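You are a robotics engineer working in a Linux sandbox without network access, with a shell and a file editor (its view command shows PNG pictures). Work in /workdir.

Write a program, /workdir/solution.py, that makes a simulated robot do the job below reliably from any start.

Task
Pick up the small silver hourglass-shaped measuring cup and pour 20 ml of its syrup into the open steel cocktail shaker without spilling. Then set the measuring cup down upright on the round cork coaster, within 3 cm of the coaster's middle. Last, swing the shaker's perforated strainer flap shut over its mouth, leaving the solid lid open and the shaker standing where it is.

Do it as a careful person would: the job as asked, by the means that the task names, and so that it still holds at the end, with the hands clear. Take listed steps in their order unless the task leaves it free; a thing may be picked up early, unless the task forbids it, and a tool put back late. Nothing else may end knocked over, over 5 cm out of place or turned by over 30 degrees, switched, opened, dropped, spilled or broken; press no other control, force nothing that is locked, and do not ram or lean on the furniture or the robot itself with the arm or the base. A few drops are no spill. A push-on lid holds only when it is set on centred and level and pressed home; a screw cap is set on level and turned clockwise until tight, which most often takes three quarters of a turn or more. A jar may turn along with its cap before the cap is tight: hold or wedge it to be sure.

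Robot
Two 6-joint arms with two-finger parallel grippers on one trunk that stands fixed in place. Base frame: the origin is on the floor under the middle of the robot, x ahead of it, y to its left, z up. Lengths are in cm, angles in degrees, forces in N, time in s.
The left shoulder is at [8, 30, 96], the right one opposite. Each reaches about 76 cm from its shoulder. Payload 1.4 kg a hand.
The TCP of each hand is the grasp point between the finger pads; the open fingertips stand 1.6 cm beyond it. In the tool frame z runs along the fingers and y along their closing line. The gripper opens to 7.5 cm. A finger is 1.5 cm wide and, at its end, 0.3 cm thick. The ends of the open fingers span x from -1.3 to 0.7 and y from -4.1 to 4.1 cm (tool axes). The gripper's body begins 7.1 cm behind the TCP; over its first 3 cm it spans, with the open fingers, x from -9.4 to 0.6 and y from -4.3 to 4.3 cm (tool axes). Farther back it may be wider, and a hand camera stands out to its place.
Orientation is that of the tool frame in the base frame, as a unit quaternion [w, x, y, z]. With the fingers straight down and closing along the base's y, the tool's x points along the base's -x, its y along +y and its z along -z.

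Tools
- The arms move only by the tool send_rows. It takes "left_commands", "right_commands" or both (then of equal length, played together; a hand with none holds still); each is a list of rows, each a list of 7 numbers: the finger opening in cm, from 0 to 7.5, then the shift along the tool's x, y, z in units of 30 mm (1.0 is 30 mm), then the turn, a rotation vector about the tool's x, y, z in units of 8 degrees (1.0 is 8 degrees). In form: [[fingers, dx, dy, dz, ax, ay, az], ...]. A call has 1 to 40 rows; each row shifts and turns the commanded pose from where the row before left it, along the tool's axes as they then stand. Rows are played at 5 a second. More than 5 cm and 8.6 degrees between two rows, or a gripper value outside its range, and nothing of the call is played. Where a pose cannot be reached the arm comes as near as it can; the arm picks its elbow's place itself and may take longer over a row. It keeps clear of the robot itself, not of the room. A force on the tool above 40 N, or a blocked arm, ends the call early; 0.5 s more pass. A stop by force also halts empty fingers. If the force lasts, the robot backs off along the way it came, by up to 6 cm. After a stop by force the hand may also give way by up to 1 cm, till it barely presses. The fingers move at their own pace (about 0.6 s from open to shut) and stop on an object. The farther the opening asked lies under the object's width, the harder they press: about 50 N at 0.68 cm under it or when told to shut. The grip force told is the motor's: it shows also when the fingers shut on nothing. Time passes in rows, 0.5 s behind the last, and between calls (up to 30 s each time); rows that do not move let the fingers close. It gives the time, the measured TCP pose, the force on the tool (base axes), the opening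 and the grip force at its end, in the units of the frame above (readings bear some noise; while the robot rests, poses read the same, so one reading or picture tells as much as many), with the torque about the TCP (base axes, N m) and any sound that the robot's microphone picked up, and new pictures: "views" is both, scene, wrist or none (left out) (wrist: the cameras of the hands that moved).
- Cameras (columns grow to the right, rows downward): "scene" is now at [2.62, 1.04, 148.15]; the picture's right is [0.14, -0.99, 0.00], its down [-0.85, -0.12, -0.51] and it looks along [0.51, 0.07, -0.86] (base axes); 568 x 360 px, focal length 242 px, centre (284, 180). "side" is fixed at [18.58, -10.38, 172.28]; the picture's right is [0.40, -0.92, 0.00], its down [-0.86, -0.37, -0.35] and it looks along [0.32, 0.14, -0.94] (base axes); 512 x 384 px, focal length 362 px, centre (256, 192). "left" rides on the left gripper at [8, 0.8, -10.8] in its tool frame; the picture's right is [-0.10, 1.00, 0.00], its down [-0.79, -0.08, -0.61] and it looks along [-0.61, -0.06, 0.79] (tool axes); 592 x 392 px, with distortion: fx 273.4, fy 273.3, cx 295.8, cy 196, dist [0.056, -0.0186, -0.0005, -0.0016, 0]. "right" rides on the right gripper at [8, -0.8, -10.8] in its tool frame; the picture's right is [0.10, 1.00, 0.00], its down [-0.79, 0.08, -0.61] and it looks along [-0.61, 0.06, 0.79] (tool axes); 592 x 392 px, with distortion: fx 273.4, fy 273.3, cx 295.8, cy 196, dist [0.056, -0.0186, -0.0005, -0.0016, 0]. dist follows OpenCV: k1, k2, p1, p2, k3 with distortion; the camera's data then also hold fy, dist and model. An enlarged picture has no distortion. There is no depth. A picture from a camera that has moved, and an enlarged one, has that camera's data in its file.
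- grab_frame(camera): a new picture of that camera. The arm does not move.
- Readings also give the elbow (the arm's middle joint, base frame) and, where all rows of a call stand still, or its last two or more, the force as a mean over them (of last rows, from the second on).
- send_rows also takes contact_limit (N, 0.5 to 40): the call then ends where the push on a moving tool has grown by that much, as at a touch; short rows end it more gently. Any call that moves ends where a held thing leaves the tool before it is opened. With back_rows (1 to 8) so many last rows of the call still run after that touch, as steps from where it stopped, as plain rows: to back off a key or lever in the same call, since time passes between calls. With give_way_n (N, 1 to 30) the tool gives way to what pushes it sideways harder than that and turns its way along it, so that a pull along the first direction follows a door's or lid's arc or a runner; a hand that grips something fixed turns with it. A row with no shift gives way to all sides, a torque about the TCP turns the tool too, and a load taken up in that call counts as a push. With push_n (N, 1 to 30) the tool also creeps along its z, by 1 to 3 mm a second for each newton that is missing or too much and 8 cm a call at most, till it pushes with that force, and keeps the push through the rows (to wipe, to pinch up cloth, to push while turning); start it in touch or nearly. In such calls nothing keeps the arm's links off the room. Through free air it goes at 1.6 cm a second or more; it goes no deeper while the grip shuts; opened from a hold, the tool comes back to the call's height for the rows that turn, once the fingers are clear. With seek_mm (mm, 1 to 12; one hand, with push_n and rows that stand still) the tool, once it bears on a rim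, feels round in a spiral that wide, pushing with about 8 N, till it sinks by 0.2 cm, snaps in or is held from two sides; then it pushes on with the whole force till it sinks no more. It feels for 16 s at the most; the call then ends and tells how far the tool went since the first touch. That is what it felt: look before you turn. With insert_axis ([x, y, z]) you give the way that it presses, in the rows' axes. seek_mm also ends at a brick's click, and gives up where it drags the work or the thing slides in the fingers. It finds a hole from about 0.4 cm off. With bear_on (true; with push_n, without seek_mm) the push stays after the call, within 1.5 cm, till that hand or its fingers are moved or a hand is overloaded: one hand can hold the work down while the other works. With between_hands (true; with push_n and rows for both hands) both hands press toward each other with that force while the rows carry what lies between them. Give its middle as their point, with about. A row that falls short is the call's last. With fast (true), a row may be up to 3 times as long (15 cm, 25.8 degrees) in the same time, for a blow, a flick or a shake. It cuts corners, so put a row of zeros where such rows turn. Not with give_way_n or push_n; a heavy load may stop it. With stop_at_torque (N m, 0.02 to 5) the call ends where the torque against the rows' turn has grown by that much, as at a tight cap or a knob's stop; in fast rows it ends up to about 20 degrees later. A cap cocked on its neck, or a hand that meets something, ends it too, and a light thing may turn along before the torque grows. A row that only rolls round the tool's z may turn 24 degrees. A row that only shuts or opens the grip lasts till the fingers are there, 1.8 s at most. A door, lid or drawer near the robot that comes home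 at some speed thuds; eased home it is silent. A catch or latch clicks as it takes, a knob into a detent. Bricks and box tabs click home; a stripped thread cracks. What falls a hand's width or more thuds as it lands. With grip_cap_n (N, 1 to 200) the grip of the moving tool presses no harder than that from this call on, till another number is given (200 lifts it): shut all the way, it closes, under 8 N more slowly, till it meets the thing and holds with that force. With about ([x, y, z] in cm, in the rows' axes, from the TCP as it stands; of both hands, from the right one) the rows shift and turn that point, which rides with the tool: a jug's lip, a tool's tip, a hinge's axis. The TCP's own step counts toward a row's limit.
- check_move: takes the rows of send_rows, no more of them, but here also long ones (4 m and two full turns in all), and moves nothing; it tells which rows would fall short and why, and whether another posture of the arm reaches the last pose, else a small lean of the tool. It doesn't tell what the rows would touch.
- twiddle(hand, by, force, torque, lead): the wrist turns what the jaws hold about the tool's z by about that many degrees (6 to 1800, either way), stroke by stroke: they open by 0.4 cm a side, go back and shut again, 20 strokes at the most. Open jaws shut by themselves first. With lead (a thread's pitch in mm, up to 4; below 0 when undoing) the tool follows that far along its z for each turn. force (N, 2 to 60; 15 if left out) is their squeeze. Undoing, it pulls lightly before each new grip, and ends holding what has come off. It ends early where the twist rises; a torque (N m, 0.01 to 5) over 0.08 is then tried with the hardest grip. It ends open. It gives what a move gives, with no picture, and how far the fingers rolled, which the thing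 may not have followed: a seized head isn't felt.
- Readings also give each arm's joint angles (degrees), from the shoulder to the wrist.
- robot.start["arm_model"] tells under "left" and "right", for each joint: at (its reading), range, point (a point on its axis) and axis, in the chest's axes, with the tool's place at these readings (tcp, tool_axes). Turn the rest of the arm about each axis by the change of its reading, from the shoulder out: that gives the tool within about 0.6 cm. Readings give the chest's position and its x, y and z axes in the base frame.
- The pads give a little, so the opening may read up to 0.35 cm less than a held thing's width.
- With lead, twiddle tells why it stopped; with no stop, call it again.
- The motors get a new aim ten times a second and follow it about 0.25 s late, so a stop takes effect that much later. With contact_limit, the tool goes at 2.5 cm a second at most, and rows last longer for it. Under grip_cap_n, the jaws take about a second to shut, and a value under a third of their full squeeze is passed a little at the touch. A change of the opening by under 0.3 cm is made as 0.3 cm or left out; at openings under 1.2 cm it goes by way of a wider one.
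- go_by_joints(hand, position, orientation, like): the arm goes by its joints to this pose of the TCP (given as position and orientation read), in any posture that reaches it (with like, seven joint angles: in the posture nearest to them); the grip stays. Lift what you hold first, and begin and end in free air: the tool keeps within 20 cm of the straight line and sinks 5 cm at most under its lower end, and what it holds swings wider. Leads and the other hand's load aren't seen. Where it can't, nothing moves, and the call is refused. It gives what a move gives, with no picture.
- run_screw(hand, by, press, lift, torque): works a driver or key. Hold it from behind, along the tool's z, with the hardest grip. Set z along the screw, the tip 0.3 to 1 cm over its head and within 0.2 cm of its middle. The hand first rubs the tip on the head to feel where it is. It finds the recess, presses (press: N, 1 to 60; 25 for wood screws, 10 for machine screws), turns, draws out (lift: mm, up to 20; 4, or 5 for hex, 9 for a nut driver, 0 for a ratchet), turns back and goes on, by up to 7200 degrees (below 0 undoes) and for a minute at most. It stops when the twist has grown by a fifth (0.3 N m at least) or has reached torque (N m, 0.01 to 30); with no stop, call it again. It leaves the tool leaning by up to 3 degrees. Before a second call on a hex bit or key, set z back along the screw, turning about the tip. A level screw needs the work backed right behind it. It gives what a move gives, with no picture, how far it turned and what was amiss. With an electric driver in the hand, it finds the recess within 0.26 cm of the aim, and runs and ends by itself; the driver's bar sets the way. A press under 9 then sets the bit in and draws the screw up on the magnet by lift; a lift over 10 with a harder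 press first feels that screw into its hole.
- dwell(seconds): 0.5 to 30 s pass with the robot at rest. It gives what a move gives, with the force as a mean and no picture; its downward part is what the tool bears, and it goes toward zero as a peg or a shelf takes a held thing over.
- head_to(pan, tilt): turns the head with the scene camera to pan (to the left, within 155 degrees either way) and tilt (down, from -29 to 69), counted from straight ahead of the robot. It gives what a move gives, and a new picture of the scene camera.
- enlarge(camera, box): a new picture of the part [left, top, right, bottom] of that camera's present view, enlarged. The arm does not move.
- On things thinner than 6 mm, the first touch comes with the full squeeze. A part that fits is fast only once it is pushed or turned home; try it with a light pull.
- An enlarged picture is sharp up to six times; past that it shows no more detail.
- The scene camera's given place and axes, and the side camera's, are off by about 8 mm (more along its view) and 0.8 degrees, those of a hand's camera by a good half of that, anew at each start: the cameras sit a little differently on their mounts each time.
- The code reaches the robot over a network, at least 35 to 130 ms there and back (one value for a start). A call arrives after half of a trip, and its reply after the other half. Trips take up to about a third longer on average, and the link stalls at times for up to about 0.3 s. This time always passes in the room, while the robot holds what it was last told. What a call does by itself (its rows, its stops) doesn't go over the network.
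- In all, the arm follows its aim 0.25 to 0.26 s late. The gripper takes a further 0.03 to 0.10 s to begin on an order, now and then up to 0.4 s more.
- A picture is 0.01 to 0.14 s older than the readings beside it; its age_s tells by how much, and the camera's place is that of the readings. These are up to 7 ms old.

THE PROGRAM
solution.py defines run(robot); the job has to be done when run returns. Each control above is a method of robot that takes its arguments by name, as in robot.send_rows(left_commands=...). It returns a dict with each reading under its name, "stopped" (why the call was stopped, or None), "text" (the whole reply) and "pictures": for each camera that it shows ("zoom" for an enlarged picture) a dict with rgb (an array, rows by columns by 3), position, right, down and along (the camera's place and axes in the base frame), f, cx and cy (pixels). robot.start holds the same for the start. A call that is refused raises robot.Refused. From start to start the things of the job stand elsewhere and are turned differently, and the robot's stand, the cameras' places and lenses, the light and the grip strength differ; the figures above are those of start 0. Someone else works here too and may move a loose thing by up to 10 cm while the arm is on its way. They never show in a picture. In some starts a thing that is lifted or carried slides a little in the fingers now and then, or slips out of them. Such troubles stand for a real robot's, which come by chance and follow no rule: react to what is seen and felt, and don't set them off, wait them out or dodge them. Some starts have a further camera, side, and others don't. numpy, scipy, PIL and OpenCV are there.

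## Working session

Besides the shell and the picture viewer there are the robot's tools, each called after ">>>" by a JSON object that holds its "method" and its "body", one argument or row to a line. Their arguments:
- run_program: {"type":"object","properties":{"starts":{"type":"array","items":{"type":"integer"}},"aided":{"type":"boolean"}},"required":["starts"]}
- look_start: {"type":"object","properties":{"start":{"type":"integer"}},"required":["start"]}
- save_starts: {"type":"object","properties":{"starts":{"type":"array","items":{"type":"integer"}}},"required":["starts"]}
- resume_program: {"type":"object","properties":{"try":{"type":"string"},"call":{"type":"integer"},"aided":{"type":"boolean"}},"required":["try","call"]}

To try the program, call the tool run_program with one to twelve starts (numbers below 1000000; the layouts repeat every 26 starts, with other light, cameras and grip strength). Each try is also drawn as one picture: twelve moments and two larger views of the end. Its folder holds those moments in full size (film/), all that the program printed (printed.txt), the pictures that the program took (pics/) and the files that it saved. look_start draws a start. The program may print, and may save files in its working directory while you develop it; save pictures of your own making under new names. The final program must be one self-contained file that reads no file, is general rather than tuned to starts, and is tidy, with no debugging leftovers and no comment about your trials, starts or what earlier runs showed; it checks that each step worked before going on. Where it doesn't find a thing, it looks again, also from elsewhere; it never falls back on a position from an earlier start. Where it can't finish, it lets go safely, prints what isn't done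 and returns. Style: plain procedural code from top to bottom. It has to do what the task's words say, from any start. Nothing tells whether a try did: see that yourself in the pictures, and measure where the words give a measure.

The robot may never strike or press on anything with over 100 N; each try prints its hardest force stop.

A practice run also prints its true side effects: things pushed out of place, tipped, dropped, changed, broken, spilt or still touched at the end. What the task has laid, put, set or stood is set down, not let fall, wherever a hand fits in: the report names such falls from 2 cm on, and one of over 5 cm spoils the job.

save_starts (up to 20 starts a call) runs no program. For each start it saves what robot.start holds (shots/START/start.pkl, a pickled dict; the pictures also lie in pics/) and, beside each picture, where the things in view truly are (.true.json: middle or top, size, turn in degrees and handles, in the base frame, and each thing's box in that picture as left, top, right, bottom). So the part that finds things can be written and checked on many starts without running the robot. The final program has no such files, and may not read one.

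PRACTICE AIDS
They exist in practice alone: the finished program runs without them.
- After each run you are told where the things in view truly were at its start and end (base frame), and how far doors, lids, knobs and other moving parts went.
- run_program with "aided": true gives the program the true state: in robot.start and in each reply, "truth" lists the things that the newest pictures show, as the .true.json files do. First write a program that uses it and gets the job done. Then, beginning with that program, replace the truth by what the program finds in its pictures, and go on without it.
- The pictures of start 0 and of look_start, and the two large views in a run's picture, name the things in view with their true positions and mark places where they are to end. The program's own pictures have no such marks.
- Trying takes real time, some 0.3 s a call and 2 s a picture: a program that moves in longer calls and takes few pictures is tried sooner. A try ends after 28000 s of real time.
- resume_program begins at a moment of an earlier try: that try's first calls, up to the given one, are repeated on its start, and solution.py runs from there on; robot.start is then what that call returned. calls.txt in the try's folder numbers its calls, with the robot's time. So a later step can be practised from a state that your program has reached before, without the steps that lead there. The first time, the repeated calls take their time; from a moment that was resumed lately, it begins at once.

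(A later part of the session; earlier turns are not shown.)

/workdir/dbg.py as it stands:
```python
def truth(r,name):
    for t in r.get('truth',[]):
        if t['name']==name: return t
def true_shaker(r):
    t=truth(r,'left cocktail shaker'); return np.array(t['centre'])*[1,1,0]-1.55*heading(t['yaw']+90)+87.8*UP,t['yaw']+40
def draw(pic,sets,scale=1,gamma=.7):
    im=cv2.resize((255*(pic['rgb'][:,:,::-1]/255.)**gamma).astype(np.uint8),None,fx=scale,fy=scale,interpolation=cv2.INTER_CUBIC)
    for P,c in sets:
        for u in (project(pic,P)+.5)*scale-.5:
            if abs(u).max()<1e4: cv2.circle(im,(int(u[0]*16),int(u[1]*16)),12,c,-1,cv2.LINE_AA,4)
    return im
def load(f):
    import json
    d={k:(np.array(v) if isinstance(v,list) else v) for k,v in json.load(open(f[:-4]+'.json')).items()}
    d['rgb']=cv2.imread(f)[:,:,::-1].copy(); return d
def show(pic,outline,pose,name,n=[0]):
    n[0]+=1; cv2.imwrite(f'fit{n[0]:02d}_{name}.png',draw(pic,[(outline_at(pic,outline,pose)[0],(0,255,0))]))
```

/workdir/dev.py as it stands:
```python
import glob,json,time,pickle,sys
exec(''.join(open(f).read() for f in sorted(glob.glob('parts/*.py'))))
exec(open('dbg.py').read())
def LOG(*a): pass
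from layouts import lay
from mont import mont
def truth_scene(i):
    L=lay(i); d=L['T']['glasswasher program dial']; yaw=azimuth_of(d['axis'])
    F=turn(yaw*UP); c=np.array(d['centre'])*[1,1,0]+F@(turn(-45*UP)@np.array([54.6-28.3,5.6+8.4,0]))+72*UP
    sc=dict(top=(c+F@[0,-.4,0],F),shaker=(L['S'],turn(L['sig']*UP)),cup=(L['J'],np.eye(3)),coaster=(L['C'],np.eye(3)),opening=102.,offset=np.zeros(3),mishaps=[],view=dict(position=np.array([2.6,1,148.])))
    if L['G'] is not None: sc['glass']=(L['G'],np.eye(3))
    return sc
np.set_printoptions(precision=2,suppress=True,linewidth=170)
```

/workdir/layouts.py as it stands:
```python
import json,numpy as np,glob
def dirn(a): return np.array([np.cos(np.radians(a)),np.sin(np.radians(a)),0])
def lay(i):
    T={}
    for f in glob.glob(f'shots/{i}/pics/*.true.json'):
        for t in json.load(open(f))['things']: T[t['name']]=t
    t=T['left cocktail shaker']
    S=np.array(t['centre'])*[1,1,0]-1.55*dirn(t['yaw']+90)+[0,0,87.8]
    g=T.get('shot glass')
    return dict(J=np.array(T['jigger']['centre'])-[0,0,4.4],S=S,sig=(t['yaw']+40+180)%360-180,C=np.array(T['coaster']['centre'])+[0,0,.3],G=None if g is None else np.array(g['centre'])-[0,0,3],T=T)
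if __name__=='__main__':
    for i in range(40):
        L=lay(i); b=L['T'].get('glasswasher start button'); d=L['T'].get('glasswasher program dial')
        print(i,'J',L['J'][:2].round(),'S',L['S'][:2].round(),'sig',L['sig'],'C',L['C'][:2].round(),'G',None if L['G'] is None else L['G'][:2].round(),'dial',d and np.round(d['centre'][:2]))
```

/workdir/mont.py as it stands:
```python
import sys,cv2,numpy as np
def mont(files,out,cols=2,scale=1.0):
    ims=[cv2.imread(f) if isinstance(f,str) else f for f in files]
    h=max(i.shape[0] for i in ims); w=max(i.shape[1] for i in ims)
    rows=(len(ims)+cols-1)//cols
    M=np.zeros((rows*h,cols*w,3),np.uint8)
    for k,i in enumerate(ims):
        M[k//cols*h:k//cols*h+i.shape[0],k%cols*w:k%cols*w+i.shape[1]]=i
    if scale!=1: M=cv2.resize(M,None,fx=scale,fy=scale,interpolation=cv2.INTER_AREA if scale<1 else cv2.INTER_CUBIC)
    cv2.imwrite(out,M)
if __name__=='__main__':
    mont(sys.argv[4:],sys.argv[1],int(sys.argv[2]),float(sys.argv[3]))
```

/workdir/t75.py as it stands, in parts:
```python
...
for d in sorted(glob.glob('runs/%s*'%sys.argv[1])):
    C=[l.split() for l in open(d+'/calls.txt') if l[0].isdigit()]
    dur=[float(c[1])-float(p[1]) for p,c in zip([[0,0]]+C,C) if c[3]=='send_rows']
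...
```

>>> {"method": "run_program", "body": {
  "starts": [818354,778783,470919,434650,522349,553316,357045,277538,557952,782723,283084,963713],
  "aided": false
}}

```text
start 818354: the program ran to its end; ended at 333 s after 286 calls; force stops 0; side effects: none; picture: runs/047_start818354/film.png
truly, at the start (base frame, cm): jigger middle [46.3, 3.0, 76.4], turned -164.0 degrees; left cocktail shaker middle [65.3, 7.3, 79.9], turned -169.0 degrees; coaster middle [56.1, -9.6, 72.3], turned -107.0 degrees; left cocktail shaker strainer middle [61.9, 5.1, 92.5], turned to 102.0 degrees (shut 0.0, open 104.0); shot glass middle [50.6, 27.6, 75.0], turned 45.0 degrees; glasswasher start button middle [47.4, -26.2, 64.1], slid to -0.0 (shut 0.0, open 0.2); glasswasher program dial middle [28.3, -8.4, 64.7], turned to 0.0 degrees (shut 0.0, open 240.0); left cocktail shaker lid middle [70.0, 6.0, 91.9], turned to 102.1 degrees (shut 0.0, open 104.0)
truly, at the end (base frame, cm): jigger middle [57.0, -9.1, 77.0], turned -175.0 degrees; left cocktail shaker middle [65.3, 7.3, 79.9], turned -169.0 degrees; coaster middle [56.1, -9.6, 72.3], turned -107.0 degrees; left cocktail shaker strainer middle [65.3, 9.3, 87.5], turned to -0.0 degrees (shut 0.0, open 104.0); shot glass middle [50.6, 27.6, 75.0], turned 45.0 degrees; glasswasher start button middle [47.4, -26.2, 64.1], slid to -0.0 (shut 0.0, open 0.2); glasswasher program dial middle [28.3, -8.4, 64.7], turned to 0.0 degrees (shut 0.0, open 240.0)
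truly, parts that move: left cocktail shaker strainer turns from 0 (shut) to 104 (open) degrees: 102 at the start, -0 to 102.1 on the way, -0 at the end; glasswasher start button slides from 0 (shut) to 2 (open) mm: -0 at the start, -0 to -0 on the way, -0 at the end; glasswasher program dial turns from 0 (shut) to 240 (open) degrees: 0 at the start, 0 to 0 on the way, 0 at the end; left cocktail shaker lid turns from 0 (shut) to 104 (open) degrees: 102.1 at the start, 102.1 to 102.8 on the way, 102.8 at the end; glasswasher door turns from 0 (shut) to 88 (open) degrees: -0 at the start, -0 to -0 on the way, -0 at the end; machine isolator switch turns from 0 (shut) to 90 (open) degrees: 90 at the start, 90 to 90 on the way, 90 at the end
Poured 22.0 ml of 25.1 ml.
Done.

start 778783: the program ran to its end; ended at 307 s after 278 calls; force stops 0; side effects: none; picture: runs/047_start778783/film.png
truly, at the start (base frame, cm): jigger middle [34.0, 0.9, 76.4], turned 172.0 degrees; left cocktail shaker middle [44.9, 16.2, 79.9], turned -31.0 degrees; coaster middle [54.2, -11.2, 72.3], turned -50.0 degrees; left cocktail shaker strainer middle [48.9, 15.6, 92.5], turned to 102.0 degrees (shut 0.0, open 104.0); left cocktail shaker lid middle [42.2, 20.3, 91.9], turned to 102.1 degrees (shut 0.0, open 104.0); shot glass middle [51.8, 23.5, 75.0], turned 45.0 degrees; glasswasher start button middle [50.9, -22.6, 64.1], slid to -0.0 (shut 0.0, open 0.2); glasswasher program dial middle [31.9, -4.9, 64.7], turned to 0.0 degrees (shut 0.0, open 240.0)
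truly, at the end (base frame, cm): jigger middle [54.3, -11.0, 77.0], turned 162.0 degrees; left cocktail shaker middle [44.9, 16.2, 79.9], turned -31.0 degrees; coaster middle [54.2, -11.2, 72.3], turned -50.0 degrees; left cocktail shaker strainer middle [43.5, 14.8, 87.5], turned to -0.0 degrees (shut 0.0, open 104.0); left cocktail shaker lid middle [42.2, 20.4, 91.8], turned to 103.1 degrees (shut 0.0, open 104.0); shot glass middle [51.8, 23.5, 75.0], turned 45.0 degrees; glasswasher start button middle [50.9, -22.6, 64.1], slid to -0.0 (shut 0.0, open 0.2); glasswasher program dial middle [31.9, -4.9, 64.7], turned to 0.0 degrees (shut 0.0, open 240.0)
truly, parts that move: left cocktail shaker strainer turns from 0 (shut) to 104 (open) degrees: 102 at the start, -0 to 102.2 on the way, -0 at the end; left cocktail shaker lid turns from 0 (shut) to 104 (open) degrees: 102.1 at the start, 102.1 to 103.1 on the way, 103.1 at the end; glasswasher start button slides from 0 (shut) to 2 (open) mm: -0 at the start, -0 to -0 on the way, -0 at the end; glasswasher program dial turns from 0 (shut) to 240 (open) degrees: 0 at the start, 0 to 0 on the way, 0 at the end; glasswasher door turns from 0 (shut) to 88 (open) degrees: -0 at the start, -0 to -0 on the way, -0 at the end; glasswasher power button slides from 0 (shut) to 2 (open) mm: -0 at the start, -0 to -0 on the way, -0 at the end; machine isolator switch turns from 0 (shut) to 90 (open) degrees: 90 at the start, 90 to 90 on the way, 90 at the end
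Poured 19.3 ml of 24.6 ml.
Done.

start 470919: the program ran to its end; ended at 400 s after 351 calls; force stops 0; side effects: shaker left lid was changed; picture: runs/047_start470919/film.png
truly, at the start (base frame, cm): jigger middle [30.4, -1.6, 76.4], turned 173.0 degrees; left cocktail shaker middle [47.1, 2.6, 79.9], turned -51.0 degrees; coaster middle [52.8, -15.6, 72.3], turned 24.0 degrees; left cocktail shaker strainer middle [50.6, 0.7, 92.5], turned to 102.0 degrees (shut 0.0, open 104.0); shot glass middle [50.6, 22.3, 75.0], turned 45.0 degrees; left cocktail shaker lid middle [46.0, 7.4, 91.9], turned to 102.1 degrees (shut 0.0, open 104.0); glasswasher start button middle [47.4, -26.2, 64.1], slid to -0.0 (shut 0.0, open 0.2); glasswasher program dial middle [28.3, -8.4, 64.7], turned to 0.0 degrees (shut 0.0, open 240.0)
truly, at the end (base frame, cm): jigger middle [53.7, -16.0, 77.0], turned -112.0 degrees; left cocktail shaker middle [47.2, 2.7, 79.9], turned -51.0 degrees; coaster middle [52.8, -15.6, 72.3], turned 24.0 degrees; left cocktail shaker strainer middle [45.4, 1.8, 87.5], turned to -0.0 degrees (shut 0.0, open 104.0); shot glass middle [50.6, 22.3, 75.0], turned 45.0 degrees; left cocktail shaker lid middle [46.0, 6.0, 92.2], turned to 82.6 degrees (shut 0.0, open 104.0); glasswasher start button middle [47.4, -26.2, 64.1], slid to -0.0 (shut 0.0, open 0.2); glasswasher program dial middle [28.3, -8.4, 64.7], turned to 0.0 degrees (shut 0.0, open 240.0)
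truly, parts that move: left cocktail shaker strainer turns from 0 (shut) to 104 (open) degrees: 102 at the start, -0 to 102.1 on the way, -0 at the end; left cocktail shaker lid turns from 0 (shut) to 104 (open) degrees: 102.1 at the start, 82.5 to 102.1 on the way, 82.6 at the end; glasswasher start button slides from 0 (shut) to 2 (open) mm: -0 at the start, -0 to -0 on the way, -0 at the end; glasswasher program dial turns from 0 (shut) to 240 (open) degrees: 0 at the start, 0 to 0 on the way, 0 at the end; glasswasher door turns from 0 (shut) to 88 (open) degrees: -0 at the start, -0 to -0 on the way, -0 at the end; machine isolator switch turns from 0 (shut) to 90 (open) degrees: 90 at the start, 90 to 90 on the way, 90 at the end
Trouble: the cup slides in the fingers
Poured 20.0 ml of 24.7 ml.
Done.

start 434650: the program ran to its end; ended at 277 s after 241 calls; force stops 0; side effects: none; picture: runs/047_start434650/film.png
truly, at the start (base frame, cm): jigger middle [35.1, 5.2, 76.4], turned -62.0 degrees; left cocktail shaker middle [70.6, 6.9, 79.9], turned 1.0 degrees; coaster middle [56.3, -13.7, 72.3], turned 112.0 degrees; left cocktail shaker strainer middle [74.3, 8.5, 92.5], turned to 102.0 degrees (shut 0.0, open 104.0); glasswasher start button middle [50.9, -29.7, 64.1], slid to -0.0 (shut 0.0, open 0.2); shot glass middle [64.6, 29.3, 75.0], turned 45.0 degrees; glasswasher program dial middle [31.9, -12.0, 64.7], turned to 0.0 degrees (shut 0.0, open 240.0); left cocktail shaker lid middle [66.1, 8.9, 91.9], turned to 102.1 degrees (shut 0.0, open 104.0); glasswasher power button middle [25.4, -4.3, 64.1], slid to -0.0 (shut 0.0, open 0.2)
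truly, at the end (base frame, cm): jigger middle [56.9, -14.2, 77.0], turned -33.0 degrees; left cocktail shaker middle [70.6, 6.9, 79.9], turned 1.0 degrees; coaster middle [56.3, -13.7, 72.3], turned 112.0 degrees; left cocktail shaker strainer middle [70.2, 4.9, 87.5], turned to 0.2 degrees (shut 0.0, open 104.0); glasswasher program dial middle [31.9, -12.0, 64.7], turned to 0.0 degrees (shut 0.0, open 240.0); glasswasher start button middle [50.9, -29.7, 64.1], slid to -0.0 (shut 0.0, open 0.2); shot glass middle [64.6, 29.3, 75.0], turned 45.0 degrees; glasswasher power button middle [25.4, -4.3, 64.1], slid to -0.0 (shut 0.0, open 0.2); left cocktail shaker lid middle [66.1, 9.0, 91.8], turned to 103.2 degrees (shut 0.0, open 104.0)
truly, parts that move: left cocktail shaker strainer turns from 0 (shut) to 104 (open) degrees: 102 at the start, 0.2 to 102.1 on the way, 0.2 at the end; glasswasher start button slides from 0 (shut) to 2 (open) mm: -0 at the start, -0 to -0 on the way, -0 at the end; glasswasher program dial turns from 0 (shut) to 240 (open) degrees: 0 at the start, 0 to 0 on the way, 0 at the end; left cocktail shaker lid turns from 0 (shut) to 104 (open) degrees: 102.1 at the start, 102.1 to 103.3 on the way, 103.2 at the end; glasswasher power button slides from 0 (shut) to 2 (open) mm: -0 at the start, -0 to -0 on the way, -0 at the end; glasswasher door turns from 0 (shut) to 88 (open) degrees: -0 at the start, -0 to -0 on the way, -0 at the end; machine isolator switch turns from 0 (shut) to 90 (open) degrees: 90 at the start, 90 to 90 on the way, 90 at the end
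Poured 20.7 ml of 24.6 ml.
Done.

start 522349: the program ran to its end; ended at 330 s after 290 calls; force stops 0; side effects: none; picture: runs/047_start522349/film.png
truly, at the start (base frame, cm): jigger middle [42.1, -4.7, 76.4], turned -66.0 degrees; left cocktail shaker middle [62.6, 8.1, 79.9], turned 163.0 degrees; coaster middle [62.7, -11.0, 72.3], turned -109.0 degrees; left cocktail shaker strainer middle [58.6, 7.7, 92.5], turned to 102.0 degrees (shut 0.0, open 104.0); shot glass middle [57.0, 21.2, 75.0], turned 45.0 degrees; glasswasher start button middle [47.4, -26.2, 64.1], slid to -0.0 (shut 0.0, open 0.2); glasswasher program dial middle [28.3, -8.4, 64.7], turned to 0.0 degrees (shut 0.0, open 240.0); left cocktail shaker lid middle [66.2, 4.8, 91.9], turned to 102.1 degrees (shut 0.0, open 104.0)
truly, at the end (base frame, cm): jigger middle [63.6, -10.7, 77.0], turned -68.0 degrees; left cocktail shaker middle [62.6, 8.1, 79.9], turned 164.0 degrees; coaster middle [62.7, -11.0, 72.3], turned -109.0 degrees; left cocktail shaker strainer middle [63.5, 9.9, 87.5], turned to -0.0 degrees (shut 0.0, open 104.0); shot glass middle [57.0, 21.2, 75.0], turned 45.0 degrees; glasswasher start button middle [47.4, -26.2, 64.1], slid to -0.0 (shut 0.0, open 0.2); glasswasher program dial middle [28.3, -8.4, 64.7], turned to 0.0 degrees (shut 0.0, open 240.0)
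truly, parts that move: left cocktail shaker strainer turns from 0 (shut) to 104 (open) degrees: 102 at the start, -0 to 102.1 on the way, -0 at the end; glasswasher start button slides from 0 (shut) to 2 (open) mm: -0 at the start, -0 to -0 on the way, -0 at the end; glasswasher program dial turns from 0 (shut) to 240 (open) degrees: 0 at the start, 0 to 0 on the way, 0 at the end; left cocktail shaker lid turns from 0 (shut) to 104 (open) degrees: 102.1 at the start, 102.1 to 103 on the way, 103 at the end; glasswasher door turns from 0 (shut) to 88 (open) degrees: -0 at the start, -0 to -0 on the way, -0 at the end; glasswasher power button slides from 0 (shut) to 2 (open) mm: -0 at the start, -0 to -0 on the way, -0 at the end; machine isolator switch turns from 0 (shut) to 90 (open) degrees: 90 at the start, 90 to 90 on the way, 90 at the end
Poured 20.1 ml of 25.0 ml.
Done.

start 553316: the program ran to its end; ended at 303 s after 247 calls; force stops 0; side effects: none; picture: runs/047_start553316/film.png
truly, at the start (base frame, cm): jigger middle [42.1, 11.1, 76.4], turned -106.0 degrees; left cocktail shaker middle [61.3, 15.3, 79.9], turned -160.0 degrees; coaster middle [36.3, -4.2, 72.3], turned -96.0 degrees; left cocktail shaker strainer middle [58.3, 12.6, 92.5], turned to 102.0 degrees (shut 0.0, open 104.0); shot glass middle [50.3, 27.9, 75.0], turned 45.0 degrees; glasswasher start button middle [47.4, -26.2, 64.1], slid to -0.0 (shut 0.0, open 0.2); left cocktail shaker lid middle [66.2, 14.7, 91.9], turned to 102.1 degrees (shut 0.0, open 104.0); glasswasher program dial middle [28.3, -8.4, 64.7], turned to 0.0 degrees (shut 0.0, open 240.0)
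truly, at the end (base frame, cm): jigger middle [36.8, -3.4, 77.0], turned -115.0 degrees; left cocktail shaker middle [61.3, 15.3, 79.9], turned -160.0 degrees; coaster middle [36.4, -4.2, 72.3], turned -97.0 degrees; left cocktail shaker strainer middle [61.0, 17.2, 87.5], turned to -0.0 degrees (shut 0.0, open 104.0); shot glass middle [50.3, 27.9, 75.0], turned 45.0 degrees; glasswasher start button middle [47.4, -26.2, 64.1], slid to -0.0 (shut 0.0, open 0.2); glasswasher program dial middle [28.3, -8.4, 64.7], turned to 0.0 degrees (shut 0.0, open 240.0); left cocktail shaker lid middle [66.2, 14.7, 91.8], turned to 102.9 degrees (shut 0.0, open 104.0)
truly, parts that move: left cocktail shaker strainer turns from 0 (shut) to 104 (open) degrees: 102 at the start, -0 to 102.1 on the way, -0 at the end; glasswasher start button slides from 0 (shut) to 2 (open) mm: -0 at the start, -0 to -0 on the way, -0 at the end; left cocktail shaker lid turns from 0 (shut) to 104 (open) degrees: 102.1 at the start, 102.1 to 102.9 on the way, 102.9 at the end; glasswasher program dial turns from 0 (shut) to 240 (open) degrees: 0 at the start, 0 to 0 on the way, 0 at the end; glasswasher door turns from 0 (shut) to 88 (open) degrees: -0 at the start, -0 to -0 on the way, -0 at the end; machine isolator switch turns from 0 (shut) to 90 (open) degrees: 90 at the start, 90 to 90 on the way, 90 at the end
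Poured 21.0 ml of 25.0 ml.
Done.

start 357045: the program ran to its end; ended at 371 s after 314 calls; force stops 0; side effects: none; picture: runs/047_start357045/film.png
truly, at the start (base frame, cm): jigger middle [41.2, 11.0, 76.4], turned -128.0 degrees; left cocktail shaker middle [69.0, 3.0, 79.9], turned 19.0 degrees; coaster middle [42.1, -2.1, 72.3], turned 147.0 degrees; left cocktail shaker strainer middle [72.0, 5.7, 92.5], turned to 102.0 degrees (shut 0.0, open 104.0); shot glass middle [53.7, 25.4, 75.0], turned 45.0 degrees; glasswasher start button middle [50.9, -22.6, 64.1], slid to -0.0 (shut 0.0, open 0.2); glasswasher program dial middle [31.9, -4.9, 64.7], turned to 0.0 degrees (shut 0.0, open 240.0); left cocktail shaker lid middle [64.1, 3.5, 91.9], turned to 102.1 degrees (shut 0.0, open 104.0)
truly, at the end (base frame, cm): jigger middle [42.4, -2.5, 77.0], turned -126.0 degrees; left cocktail shaker middle [68.9, 2.7, 79.9], turned 17.0 degrees; coaster middle [42.2, -2.1, 72.3], turned 147.0 degrees; left cocktail shaker strainer middle [69.1, 0.7, 87.5], turned to -0.0 degrees (shut 0.0, open 104.0); shot glass middle [53.7, 25.4, 75.0], turned 45.0 degrees; glasswasher start button middle [50.9, -22.6, 64.1], slid to -0.0 (shut 0.0, open 0.2); glasswasher program dial middle [31.9, -4.9, 64.7], turned to 0.0 degrees (shut 0.0, open 240.0)
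truly, parts that move: left cocktail shaker strainer turns from 0 (shut) to 104 (open) degrees: 102 at the start, -0 to 102.2 on the way, -0 at the end; glasswasher start button slides from 0 (shut) to 2 (open) mm: -0 at the start, -0 to -0 on the way, -0 at the end; glasswasher program dial turns from 0 (shut) to 240 (open) degrees: 0 at the start, 0 to 0 on the way, 0 at the end; left cocktail shaker lid turns from 0 (shut) to 104 (open) degrees: 102.1 at the start, 102.1 to 103.8 on the way, 103.8 at the end; glasswasher door turns from 0 (shut) to 88 (open) degrees: -0 at the start, -0 to -0 on the way, -0 at the end; glasswasher power button slides from 0 (shut) to 2 (open) mm: -0 at the start, -0 to -0 on the way, -0 at the end; machine isolator switch turns from 0 (shut) to 90 (open) degrees: 90 at the start, 90 to 90 on the way, 90 at the end
Poured 21.4 ml of 25.0 ml.
Done.

start 277538: the program ran to its end; ended at 335 s after 276 calls; force stops 0; side effects: none; picture: runs/047_start277538/film.png
truly, at the start (base frame, cm): jigger middle [39.2, 1.6, 76.4], turned 177.0 degrees; left cocktail shaker middle [64.5, 8.3, 79.9], turned -108.0 degrees; coaster middle [55.1, 0.1, 72.3], turned 142.0 degrees; left cocktail shaker strainer middle [64.8, 4.3, 92.5], turned to 102.0 degrees (shut 0.0, open 104.0); shot glass middle [58.1, 29.8, 75.0], turned 45.0 degrees; glasswasher start button middle [47.4, -26.2, 64.1], slid to -0.0 (shut 0.0, open 0.2); left cocktail shaker lid middle [67.8, 11.9, 91.9], turned to 102.1 degrees (shut 0.0, open 104.0); glasswasher program dial middle [28.3, -8.4, 64.7], turned to 0.0 degrees (shut 0.0, open 240.0)
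truly, at the end (base frame, cm): jigger middle [55.9, 0.5, 77.0], turned 179.0 degrees; left cocktail shaker middle [64.5, 8.3, 79.9], turned -108.0 degrees; coaster middle [55.1, 0.1, 72.3], turned 142.0 degrees; left cocktail shaker strainer middle [62.7, 9.3, 87.9], turned to 5.3 degrees (shut 0.0, open 104.0); shot glass middle [58.1, 29.8, 75.0], turned 45.0 degrees; glasswasher start button middle [47.4, -26.2, 64.1], slid to -0.0 (shut 0.0, open 0.2); glasswasher program dial middle [28.3, -8.4, 64.7], turned to 0.0 degrees (shut 0.0, open 240.0); left cocktail shaker lid middle [67.9, 11.9, 91.8], turned to 103.0 degrees (shut 0.0, open 104.0)
truly, parts that move: left cocktail shaker strainer turns from 0 (shut) to 104 (open) degrees: 102 at the start, 5.3 to 102.1 on the way, 5.3 at the end; glasswasher start button slides from 0 (shut) to 2 (open) mm: -0 at the start, -0 to -0 on the way, -0 at the end; left cocktail shaker lid turns from 0 (shut) to 104 (open) degrees: 102.1 at the start, 102.1 to 103 on the way, 103 at the end; glasswasher program dial turns from 0 (shut) to 240 (open) degrees: 0 at the start, 0 to 0 on the way, 0 at the end; glasswasher door turns from 0 (shut) to 88 (open) degrees: -0 at the start, -0 to -0 on the way, -0 at the end; machine isolator switch turns from 0 (shut) to 90 (open) degrees: 90 at the start, 90 to 90 on the way, 90 at the end
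Poured 21.4 ml of 25.0 ml.
Done.

start 557952: the program ran to its end; ended at 328 s after 264 calls; force stops 0; side effects: none; picture: runs/047_start557952/film.png
truly, at the start (base frame, cm): jigger middle [27.9, 3.5, 76.4], turned 124.0 degrees; left cocktail shaker middle [46.5, -4.7, 79.9], turned -112.0 degrees; coaster middle [57.4, -17.0, 72.3], turned -79.0 degrees; left cocktail shaker strainer middle [46.5, -8.7, 92.5], turned to 102.0 degrees (shut 0.0, open 104.0); shot glass middle [47.5, 19.2, 75.0], turned 45.0 degrees; glasswasher start button middle [47.4, -26.2, 64.1], slid to -0.0 (shut 0.0, open 0.2); left cocktail shaker lid middle [50.1, -1.3, 91.9], turned to 102.1 degrees (shut 0.0, open 104.0); glasswasher program dial middle [28.3, -8.4, 64.7], turned to 0.0 degrees (shut 0.0, open 240.0)
truly, at the end (base frame, cm): jigger middle [58.3, -17.2, 77.0], turned -174.0 degrees; left cocktail shaker middle [46.5, -4.7, 79.9], turned -112.0 degrees; coaster middle [57.4, -17.0, 72.3], turned -79.0 degrees; left cocktail shaker strainer middle [44.8, -3.6, 87.5], turned to -0.0 degrees (shut 0.0, open 104.0); shot glass middle [47.5, 19.2, 75.0], turned 45.0 degrees; glasswasher start button middle [47.4, -26.2, 64.1], slid to -0.0 (shut 0.0, open 0.2); left cocktail shaker lid middle [50.1, -1.3, 91.8], turned to 103.0 degrees (shut 0.0, open 104.0); glasswasher program dial middle [28.3, -8.4, 64.7], turned to 0.0 degrees (shut 0.0, open 240.0)
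truly, parts that move: left cocktail shaker strainer turns from 0 (shut) to 104 (open) degrees: 102 at the start, -0 to 102.1 on the way, -0 at the end; glasswasher start button slides from 0 (shut) to 2 (open) mm: -0 at the start, -0 to -0 on the way, -0 at the end; left cocktail shaker lid turns from 0 (shut) to 104 (open) degrees: 102.1 at the start, 102.1 to 103 on the way, 103 at the end; glasswasher program dial turns from 0 (shut) to 240 (open) degrees: 0 at the start, 0 to 0 on the way, 0 at the end; glasswasher power button slides from 0 (shut) to 2 (open) mm: -0 at the start, -0 to -0 on the way, -0 at the end; glasswasher door turns from 0 (shut) to 88 (open) degrees: -0 at the start, -0 to -0 on the way, -0 at the end; machine isolator switch turns from 0 (shut) to 90 (open) degrees: 90 at the start, 90 to 90 on the way, 90 at the end
Poured 20.7 ml of 24.5 ml.
Done.

start 782723: the program ran to its end; ended at 265 s after 211 calls; force stops 0; side effects: none; picture: runs/047_start782723/film.png
truly, at the start (base frame, cm): jigger middle [38.1, 12.4, 76.4], turned -77.0 degrees; left cocktail shaker middle [55.5, 14.3, 79.9], turned 65.0 degrees; coaster middle [58.5, -16.2, 72.3], turned 152.0 degrees; left cocktail shaker strainer middle [55.7, 18.3, 92.5], turned to 102.0 degrees (shut 0.0, open 104.0); left cocktail shaker lid middle [51.7, 11.1, 91.9], turned to 102.1 degrees (shut 0.0, open 104.0); shot glass middle [60.4, 24.9, 75.0], turned 45.0 degrees; glasswasher start button middle [50.9, -22.6, 64.1], slid to -0.0 (shut 0.0, open 0.2); glasswasher program dial middle [31.9, -4.9, 64.7], turned to 0.0 degrees (shut 0.0, open 240.0)
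truly, at the end (base frame, cm): jigger middle [59.2, -15.8, 77.0], turned 27.0 degrees; left cocktail shaker middle [55.5, 14.3, 79.9], turned 65.0 degrees; coaster middle [58.5, -16.2, 72.3], turned 152.0 degrees; left cocktail shaker strainer middle [57.1, 13.1, 87.5], turned to -0.0 degrees (shut 0.0, open 104.0); left cocktail shaker lid middle [51.7, 11.1, 91.9], turned to 102.8 degrees (shut 0.0, open 104.0); shot glass middle [60.4, 24.9, 75.0], turned 45.0 degrees; glasswasher start button middle [50.9, -22.6, 64.1], slid to -0.0 (shut 0.0, open 0.2); glasswasher program dial middle [31.9, -4.9, 64.7], turned to 0.0 degrees (shut 0.0, open 240.0)
truly, parts that move: left cocktail shaker strainer turns from 0 (shut) to 104 (open) degrees: 102 at the start, -0 to 102.1 on the way, -0 at the end; left cocktail shaker lid turns from 0 (shut) to 104 (open) degrees: 102.1 at the start, 102.1 to 102.8 on the way, 102.8 at the end; glasswasher start button slides from 0 (shut) to 2 (open) mm: -0 at the start, -0 to -0 on the way, -0 at the end; glasswasher program dial turns from 0 (shut) to 240 (open) degrees: 0 at the start, 0 to 0 on the way, 0 at the end; glasswasher door turns from 0 (shut) to 88 (open) degrees: -0 at the start, -0 to -0 on the way, -0 at the end; machine isolator switch turns from 0 (shut) to 90 (open) degrees: 90 at the start, 90 to 90 on the way, 90 at the end
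Poured 20.0 ml of 24.9 ml.
Done.

start 283084: the program ran to its end; ended at 346 s after 277 calls; force stops 0; side effects: none; picture: runs/047_start283084/film.png
truly, at the start (base frame, cm): jigger middle [40.2, 6.9, 76.4], turned 119.0 degrees; left cocktail shaker middle [52.0, 0.0, 79.9], turned -20.0 degrees; coaster middle [54.1, -15.5, 72.3], turned -34.0 degrees; left cocktail shaker strainer middle [56.0, 0.1, 92.5], turned to 102.0 degrees (shut 0.0, open 104.0); shot glass middle [51.0, 27.2, 75.0], turned 45.0 degrees; glasswasher start button middle [47.4, -26.2, 64.1], slid to -0.0 (shut 0.0, open 0.2); left cocktail shaker lid middle [48.5, 3.6, 91.9], turned to 102.1 degrees (shut 0.0, open 104.0); glasswasher program dial middle [28.3, -8.4, 64.7], turned to 0.0 degrees (shut 0.0, open 240.0)
truly, at the end (base frame, cm): jigger middle [54.5, -15.4, 77.0], turned 100.0 degrees; left cocktail shaker middle [51.4, 0.2, 79.9], turned -26.0 degrees; coaster middle [54.1, -15.5, 72.3], turned -34.0 degrees; left cocktail shaker strainer middle [50.2, -1.4, 87.5], turned to -0.0 degrees (shut 0.0, open 104.0); shot glass middle [51.0, 27.2, 75.0], turned 45.0 degrees; left cocktail shaker lid middle [48.3, 4.2, 91.8], turned to 103.5 degrees (shut 0.0, open 104.0); glasswasher start button middle [47.4, -26.2, 64.1], slid to -0.0 (shut 0.0, open 0.2); glasswasher program dial middle [28.3, -8.4, 64.7], turned to 0.0 degrees (shut 0.0, open 240.0)
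truly, parts that move: left cocktail shaker strainer turns from 0 (shut) to 104 (open) degrees: 102 at the start, -0 to 102.1 on the way, -0 at the end; glasswasher start button slides from 0 (shut) to 2 (open) mm: -0 at the start, -0 to -0 on the way, -0 at the end; left cocktail shaker lid turns from 0 (shut) to 104 (open) degrees: 102.1 at the start, 102.1 to 103.5 on the way, 103.5 at the end; glasswasher program dial turns from 0 (shut) to 240 (open) degrees: 0 at the start, 0 to 0 on the way, 0 at the end; glasswasher door turns from 0 (shut) to 88 (open) degrees: -0 at the start, -0 to -0 on the way, -0 at the end; machine isolator switch turns from 0 (shut) to 90 (open) degrees: 90 at the start, 90 to 90 on the way, 90 at the end
Poured 20.7 ml of 25.0 ml.
Done.

start 963713: the program ran to its end; ended at 388 s after 340 calls; force stops 0; side effects: none; picture: runs/047_start963713/film.png
truly, at the start (base frame, cm): jigger middle [46.0, 1.3, 76.4], turned -148.0 degrees; left cocktail shaker middle [72.8, 9.4, 79.9], turned -21.0 degrees; coaster middle [52.9, -11.2, 72.3], turned 61.0 degrees; left cocktail shaker strainer middle [76.8, 9.5, 92.5], turned to 102.0 degrees (shut 0.0, open 104.0); glasswasher start button middle [47.4, -26.2, 64.1], slid to -0.0 (shut 0.0, open 0.2); shot glass middle [61.3, 16.9, 75.0], turned 45.0 degrees; glasswasher program dial middle [28.3, -8.4, 64.7], turned to 0.0 degrees (shut 0.0, open 240.0); left cocktail shaker lid middle [69.5, 13.0, 91.9], turned to 102.1 degrees (shut 0.0, open 104.0)
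truly, at the end (base frame, cm): jigger middle [53.3, -10.9, 77.0], turned -145.0 degrees; left cocktail shaker middle [73.2, 9.3, 79.9], turned -26.0 degrees; coaster middle [52.9, -11.2, 72.3], turned 61.0 degrees; left cocktail shaker strainer middle [72.0, 7.7, 87.5], turned to -0.0 degrees (shut 0.0, open 104.0); glasswasher start button middle [47.4, -26.2, 64.1], slid to -0.0 (shut 0.0, open 0.2); glasswasher program dial middle [28.3, -8.4, 64.7], turned to 0.0 degrees (shut 0.0, open 240.0); shot glass middle [61.3, 16.9, 75.0], turned 45.0 degrees
truly, parts that move: left cocktail shaker strainer turns from 0 (shut) to 104 (open) degrees: 102 at the start, -0 to 102.1 on the way, -0 at the end; glasswasher start button slides from 0 (shut) to 2 (open) mm: -0 at the start, -0 to -0 on the way, -0 at the end; glasswasher program dial turns from 0 (shut) to 240 (open) degrees: 0 at the start, 0 to 0 on the way, 0 at the end; left cocktail shaker lid turns from 0 (shut) to 104 (open) degrees: 102.1 at the start, 102.1 to 104 on the way, 104 at the end; glasswasher door turns from 0 (shut) to 88 (open) degrees: -0 at the start, -0 to -0 on the way, -0 at the end; machine isolator switch turns from 0 (shut) to 90 (open) degrees: 90 at the start, 90 to 90 on the way, 90 at the end
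Trouble: the cup slides in the fingers
Poured 21.3 ml of 24.9 ml.
Done.
```

View /workdir/runs/047_start470919/film.png

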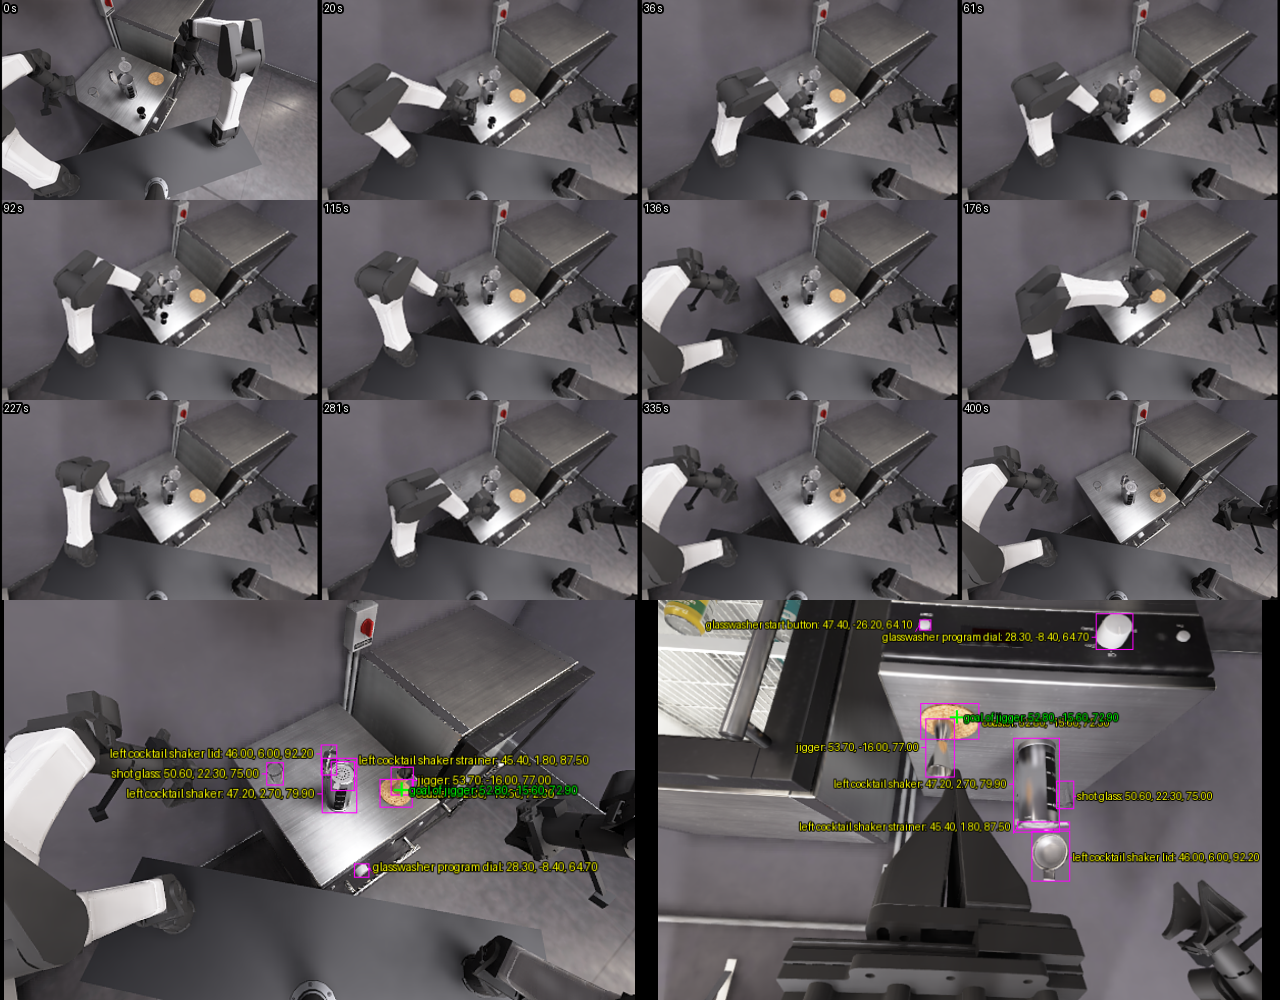

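```bash
cd /workdir; ls runs/047_start470919/pics | wc -l; ls runs/047_start470919/pics | head -8; ls runs/047_start470919/film; cat log.py; cat runs/047_start470919/pics/$(ls runs/047_start470919/pics | grep json | sed -n 20p) | head -c 700
```

```text
356
000_left.json
000_left.png
000_right.json
000_right.png
000_scene.json
000_scene.png
000_side.json
000_side.png
00_0s.png
01_20s.png
02_36s.png
03_61s.png
04_92s.png
05_115s.png
06_136s.png
07_176s.png
08_227s.png
09_281s.png
10_335s.png
11_400s.png
import time as _time
_LOG={'n':0,'t':0,'truth':{},'f':None}
def LOG(kind,*a):
    if _LOG['f'] is None: _LOG['f']=open('log.txt','w'); np.set_printoptions(precision=2,suppress=True,linewidth=200)
    a=list(a)
    if kind=='prior': _LOG['prior']=a; return
    if kind=='rows':
        hand,n,r,arm=a; _LOG['t']=r['time']; _LOG['reply']=r
        extra=[l for l in r['text'].split('\n') if 'reach' in l or 'heard' in l]
        a=[hand[0],n,arm['pose'][0].round(1),'lag',(arm['pose'][0]-arm['aim'][0]).round(1),'lead',arm['lead'][0].round(1),'F',np.array(r[hand+'_contact_force']),'w',r[hand+'_gripper_width'],'ff',r[hand+'_finger_force'],'q',np.array(r[hand+'_joint angles']).round(),r['stopped'] or '',*extra]
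    elif len(a)>=3 and isinstance(a[-3],dict) and 'rgb' in a[-3]:
        pic,outline,pose=a[-3:]; _LOG['n']+=1; a=a[:-3]+['lean',np.degrees(pose[1][:2,2]),'#%d'%_LOG['n']]
        im=draw(pic,[(outline_at(pic,outline,pose)[0],(0,255,0))])
        if 'mask' in pic: im[pic['mask']>0,2]=np.minimum(im[pic['mask']>0,2].astype(int)+50,255)
        cv2.imwrite(f"fit{_LOG['n']:02d}_{kind}.jpg",im)
        import pickle,gzip; pickle.dump(({k:v for k,v in pic.items() if isinstance(k,str) and k!='gradient'},pose,_LOG.get('prior'),dict(_LOG['truth']),_LOG.get('reply',{}).get('time')),gzip.open(f"{kind}{_LOG['n']:02d}.pkl.gz",'wb',1))
    f=lambda x: f'{x:.2f}' if isinstance(x,(float,np.floating)) else (f'{x[0]} z{x[1][:,2]}' if isinstance(x,tuple) and len(x)==2 and np.shape(x[1])==(3,3) else str(x))
    print(f"{_LOG['t']:.0f}",kind,*map(f,a),file=_LOG['f'],flush=True)
_run=run
def run(robot):
    enlarge=robot.enlarge
    def spy(**k):
        r=enlarge(**k)
        for t in r.get('truth',[]): _LOG['truth'][t['name']]=t
        j=truth(r,'jigger')
        if j and k['camera']!='scene': LOG('   true cup',j['centre'],j['tilt'])
        return r
    try: robot.enlarge=spy
    except Exception as e: print('no spy',e)
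    t=_time.time(); _run(robot); print('real',round(_time.time()-t),'s')
{"position": [2.43, 1.26, 148.01], "right": [0.1764, -0.9843, 0.0], "down": [-0.8555, -0.1533, -0.4946], "along": [0.4868, 0.0872, -0.8691], "f": 1518.1, "cx": 149.5, "cy": -65.1, "age_s": 0.028}
```

```bash
cd /workdir && cat > t101.py <<'E'
import sys,json,glob
from dev import *
d=sys.argv[1]; c=np.array(eval(sys.argv[2]),float); lo,hi=int(sys.argv[3]),int(sys.argv[4]); r=float(sys.argv[5]) if len(sys.argv)>5 else 11
T={int(l.split()[0]):l.split()[1] for l in open(d+'/calls.txt') if l[0].isdigit()}
tiles=[]
for f in sorted(glob.glob(d+'/pics/*.json')):
    n=int(f.split('/')[-1][:3]); J=json.load(open(f))
    if not lo<=n<=hi or 'position' not in J or J['position'][2]<140 or J['f']<500: continue
    im=cv2.imread(f[:-4]+'png'); v=c-J['position']; z=v@J['along']; u=J['cx']+J['f']*(v@J['right'])/z; w=J['cy']+J['f']*(v@J['down'])/z; h=J['f']*r/z
    if not(h*.6<u<im.shape[1]-h*.6 and h*.6<w<im.shape[0]-h*.6): continue
    s=200/(2*h); t=cv2.warpAffine(im,np.float32([[s,0,100-s*u],[0,s,100-s*w]]),(200,200)); cv2.putText(t,str(n),(2,14),0,.5,(0,255,255),1); tiles.append((n,t))
k=[t for i,(n,t) in enumerate(tiles) if i+1==len(tiles) or tiles[i+1][0]-n>2]
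while len(k)%6: k.append(0*k[0])
cv2.imwrite('v/t101.png',np.vstack([np.hstack(k[i:i+6]) for i in range(0,len(k),6)])); print(len(tiles),len(k))
E
python3 t101.py runs/047_start470919 "[46,3,90]" 0 400; ls runs/047_start470919/pics | grep png | tail -3; head -3 runs/047_start470919/calls.txt
```

```text
28 30
387_zoom.png
388_zoom.png
389_zoom.png
1 3.5 s send_rows
2 6.4 s send_rows
3 7.4 s head_to
```

View /workdir/v/t101.png

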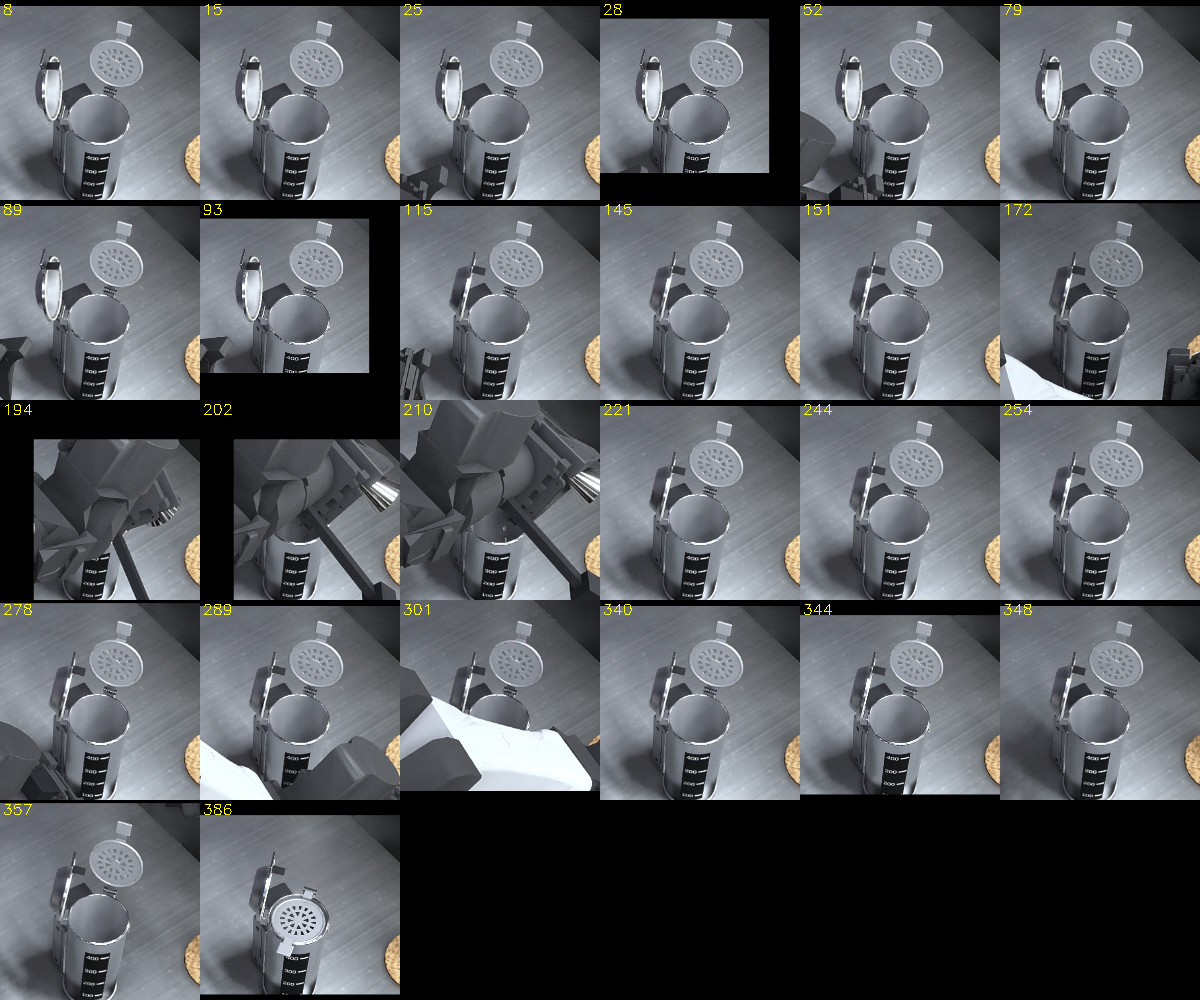

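```bash
cd /workdir && d=runs/047_start470919; python3 - <<'E'
import json,glob,numpy as np
d='runs/047_start470919'
for f in sorted(glob.glob(d+'/pics/*.json')):
    n=int(f.split('/')[-1][:3]); J=json.load(open(f))
    if 50<=n<=120 and J['position'][2]<140: print(n,J['position'],np.round(J['along'],2),round(J['f']))
E
sed -n 78,108p $d/calls.txt | tr '\n' ';'; python3 mont.py v/m.png 3 0.72 $d/film/04_92s.png $(python3 - <<'E'
import json,glob
d='runs/047_start470919'
print(' '.join(f[:-4]+'png' for f in sorted(glob.glob(d+'/pics/*.json')) if 90<=int(f.split('/')[-1][:3])<=116 and json.load(open(f))['position'][2]<140))
E
)
```

```text
94 [39.68, 24.77, 83.75] [-0.38 -0.9  -0.19] 440
98 [38.65, 18.6, 80.89] [-0.39 -0.92 -0.11] 470
100 [37.57, 14.63, 79.24] [-0.39 -0.92 -0.02] 396
108 [37.25, 14.55, 78.22] [-0.39 -0.92 -0.01] 371
110 [35.8, 19.92, 78.29] [-0.22 -0.97 -0.  ] 348
113 [36.0, 22.62, 78.3] [-0.05 -1.    0.  ] 344
120 [36.3, 25.08, 78.3] [ 0.13 -0.99  0.02] 348
78 86.6 s enlarge;79 86.9 s enlarge;80 87.1 s enlarge;81 87.2 s enlarge;82 87.3 s enlarge;83 91.6 s send_rows;84 92.5 s send_rows;85 92.6 s enlarge;86 94.6 s send_rows;87 94.7 s enlarge;88 96.7 s send_rows;89 97.7 s send_rows;90 100.8 s send_rows;91 102.6 s send_rows;92 103.7 s send_rows;93 103.8 s enlarge;94 106.2 s send_rows;95 106.3 s enlarge;96 108.6 s send_rows;97 108.6 s enlarge;98 109.0 s enlarge;99 109.1 s enlarge;100 109.6 s enlarge;101 109.7 s enlarge;102 109.8 s enlarge;103 111.8 s send_rows;104 111.9 s enlarge;105 114.2 s send_rows;106 115.3 s send_rows;107 115.3 s enlarge;108 116.8 s send_rows;
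```

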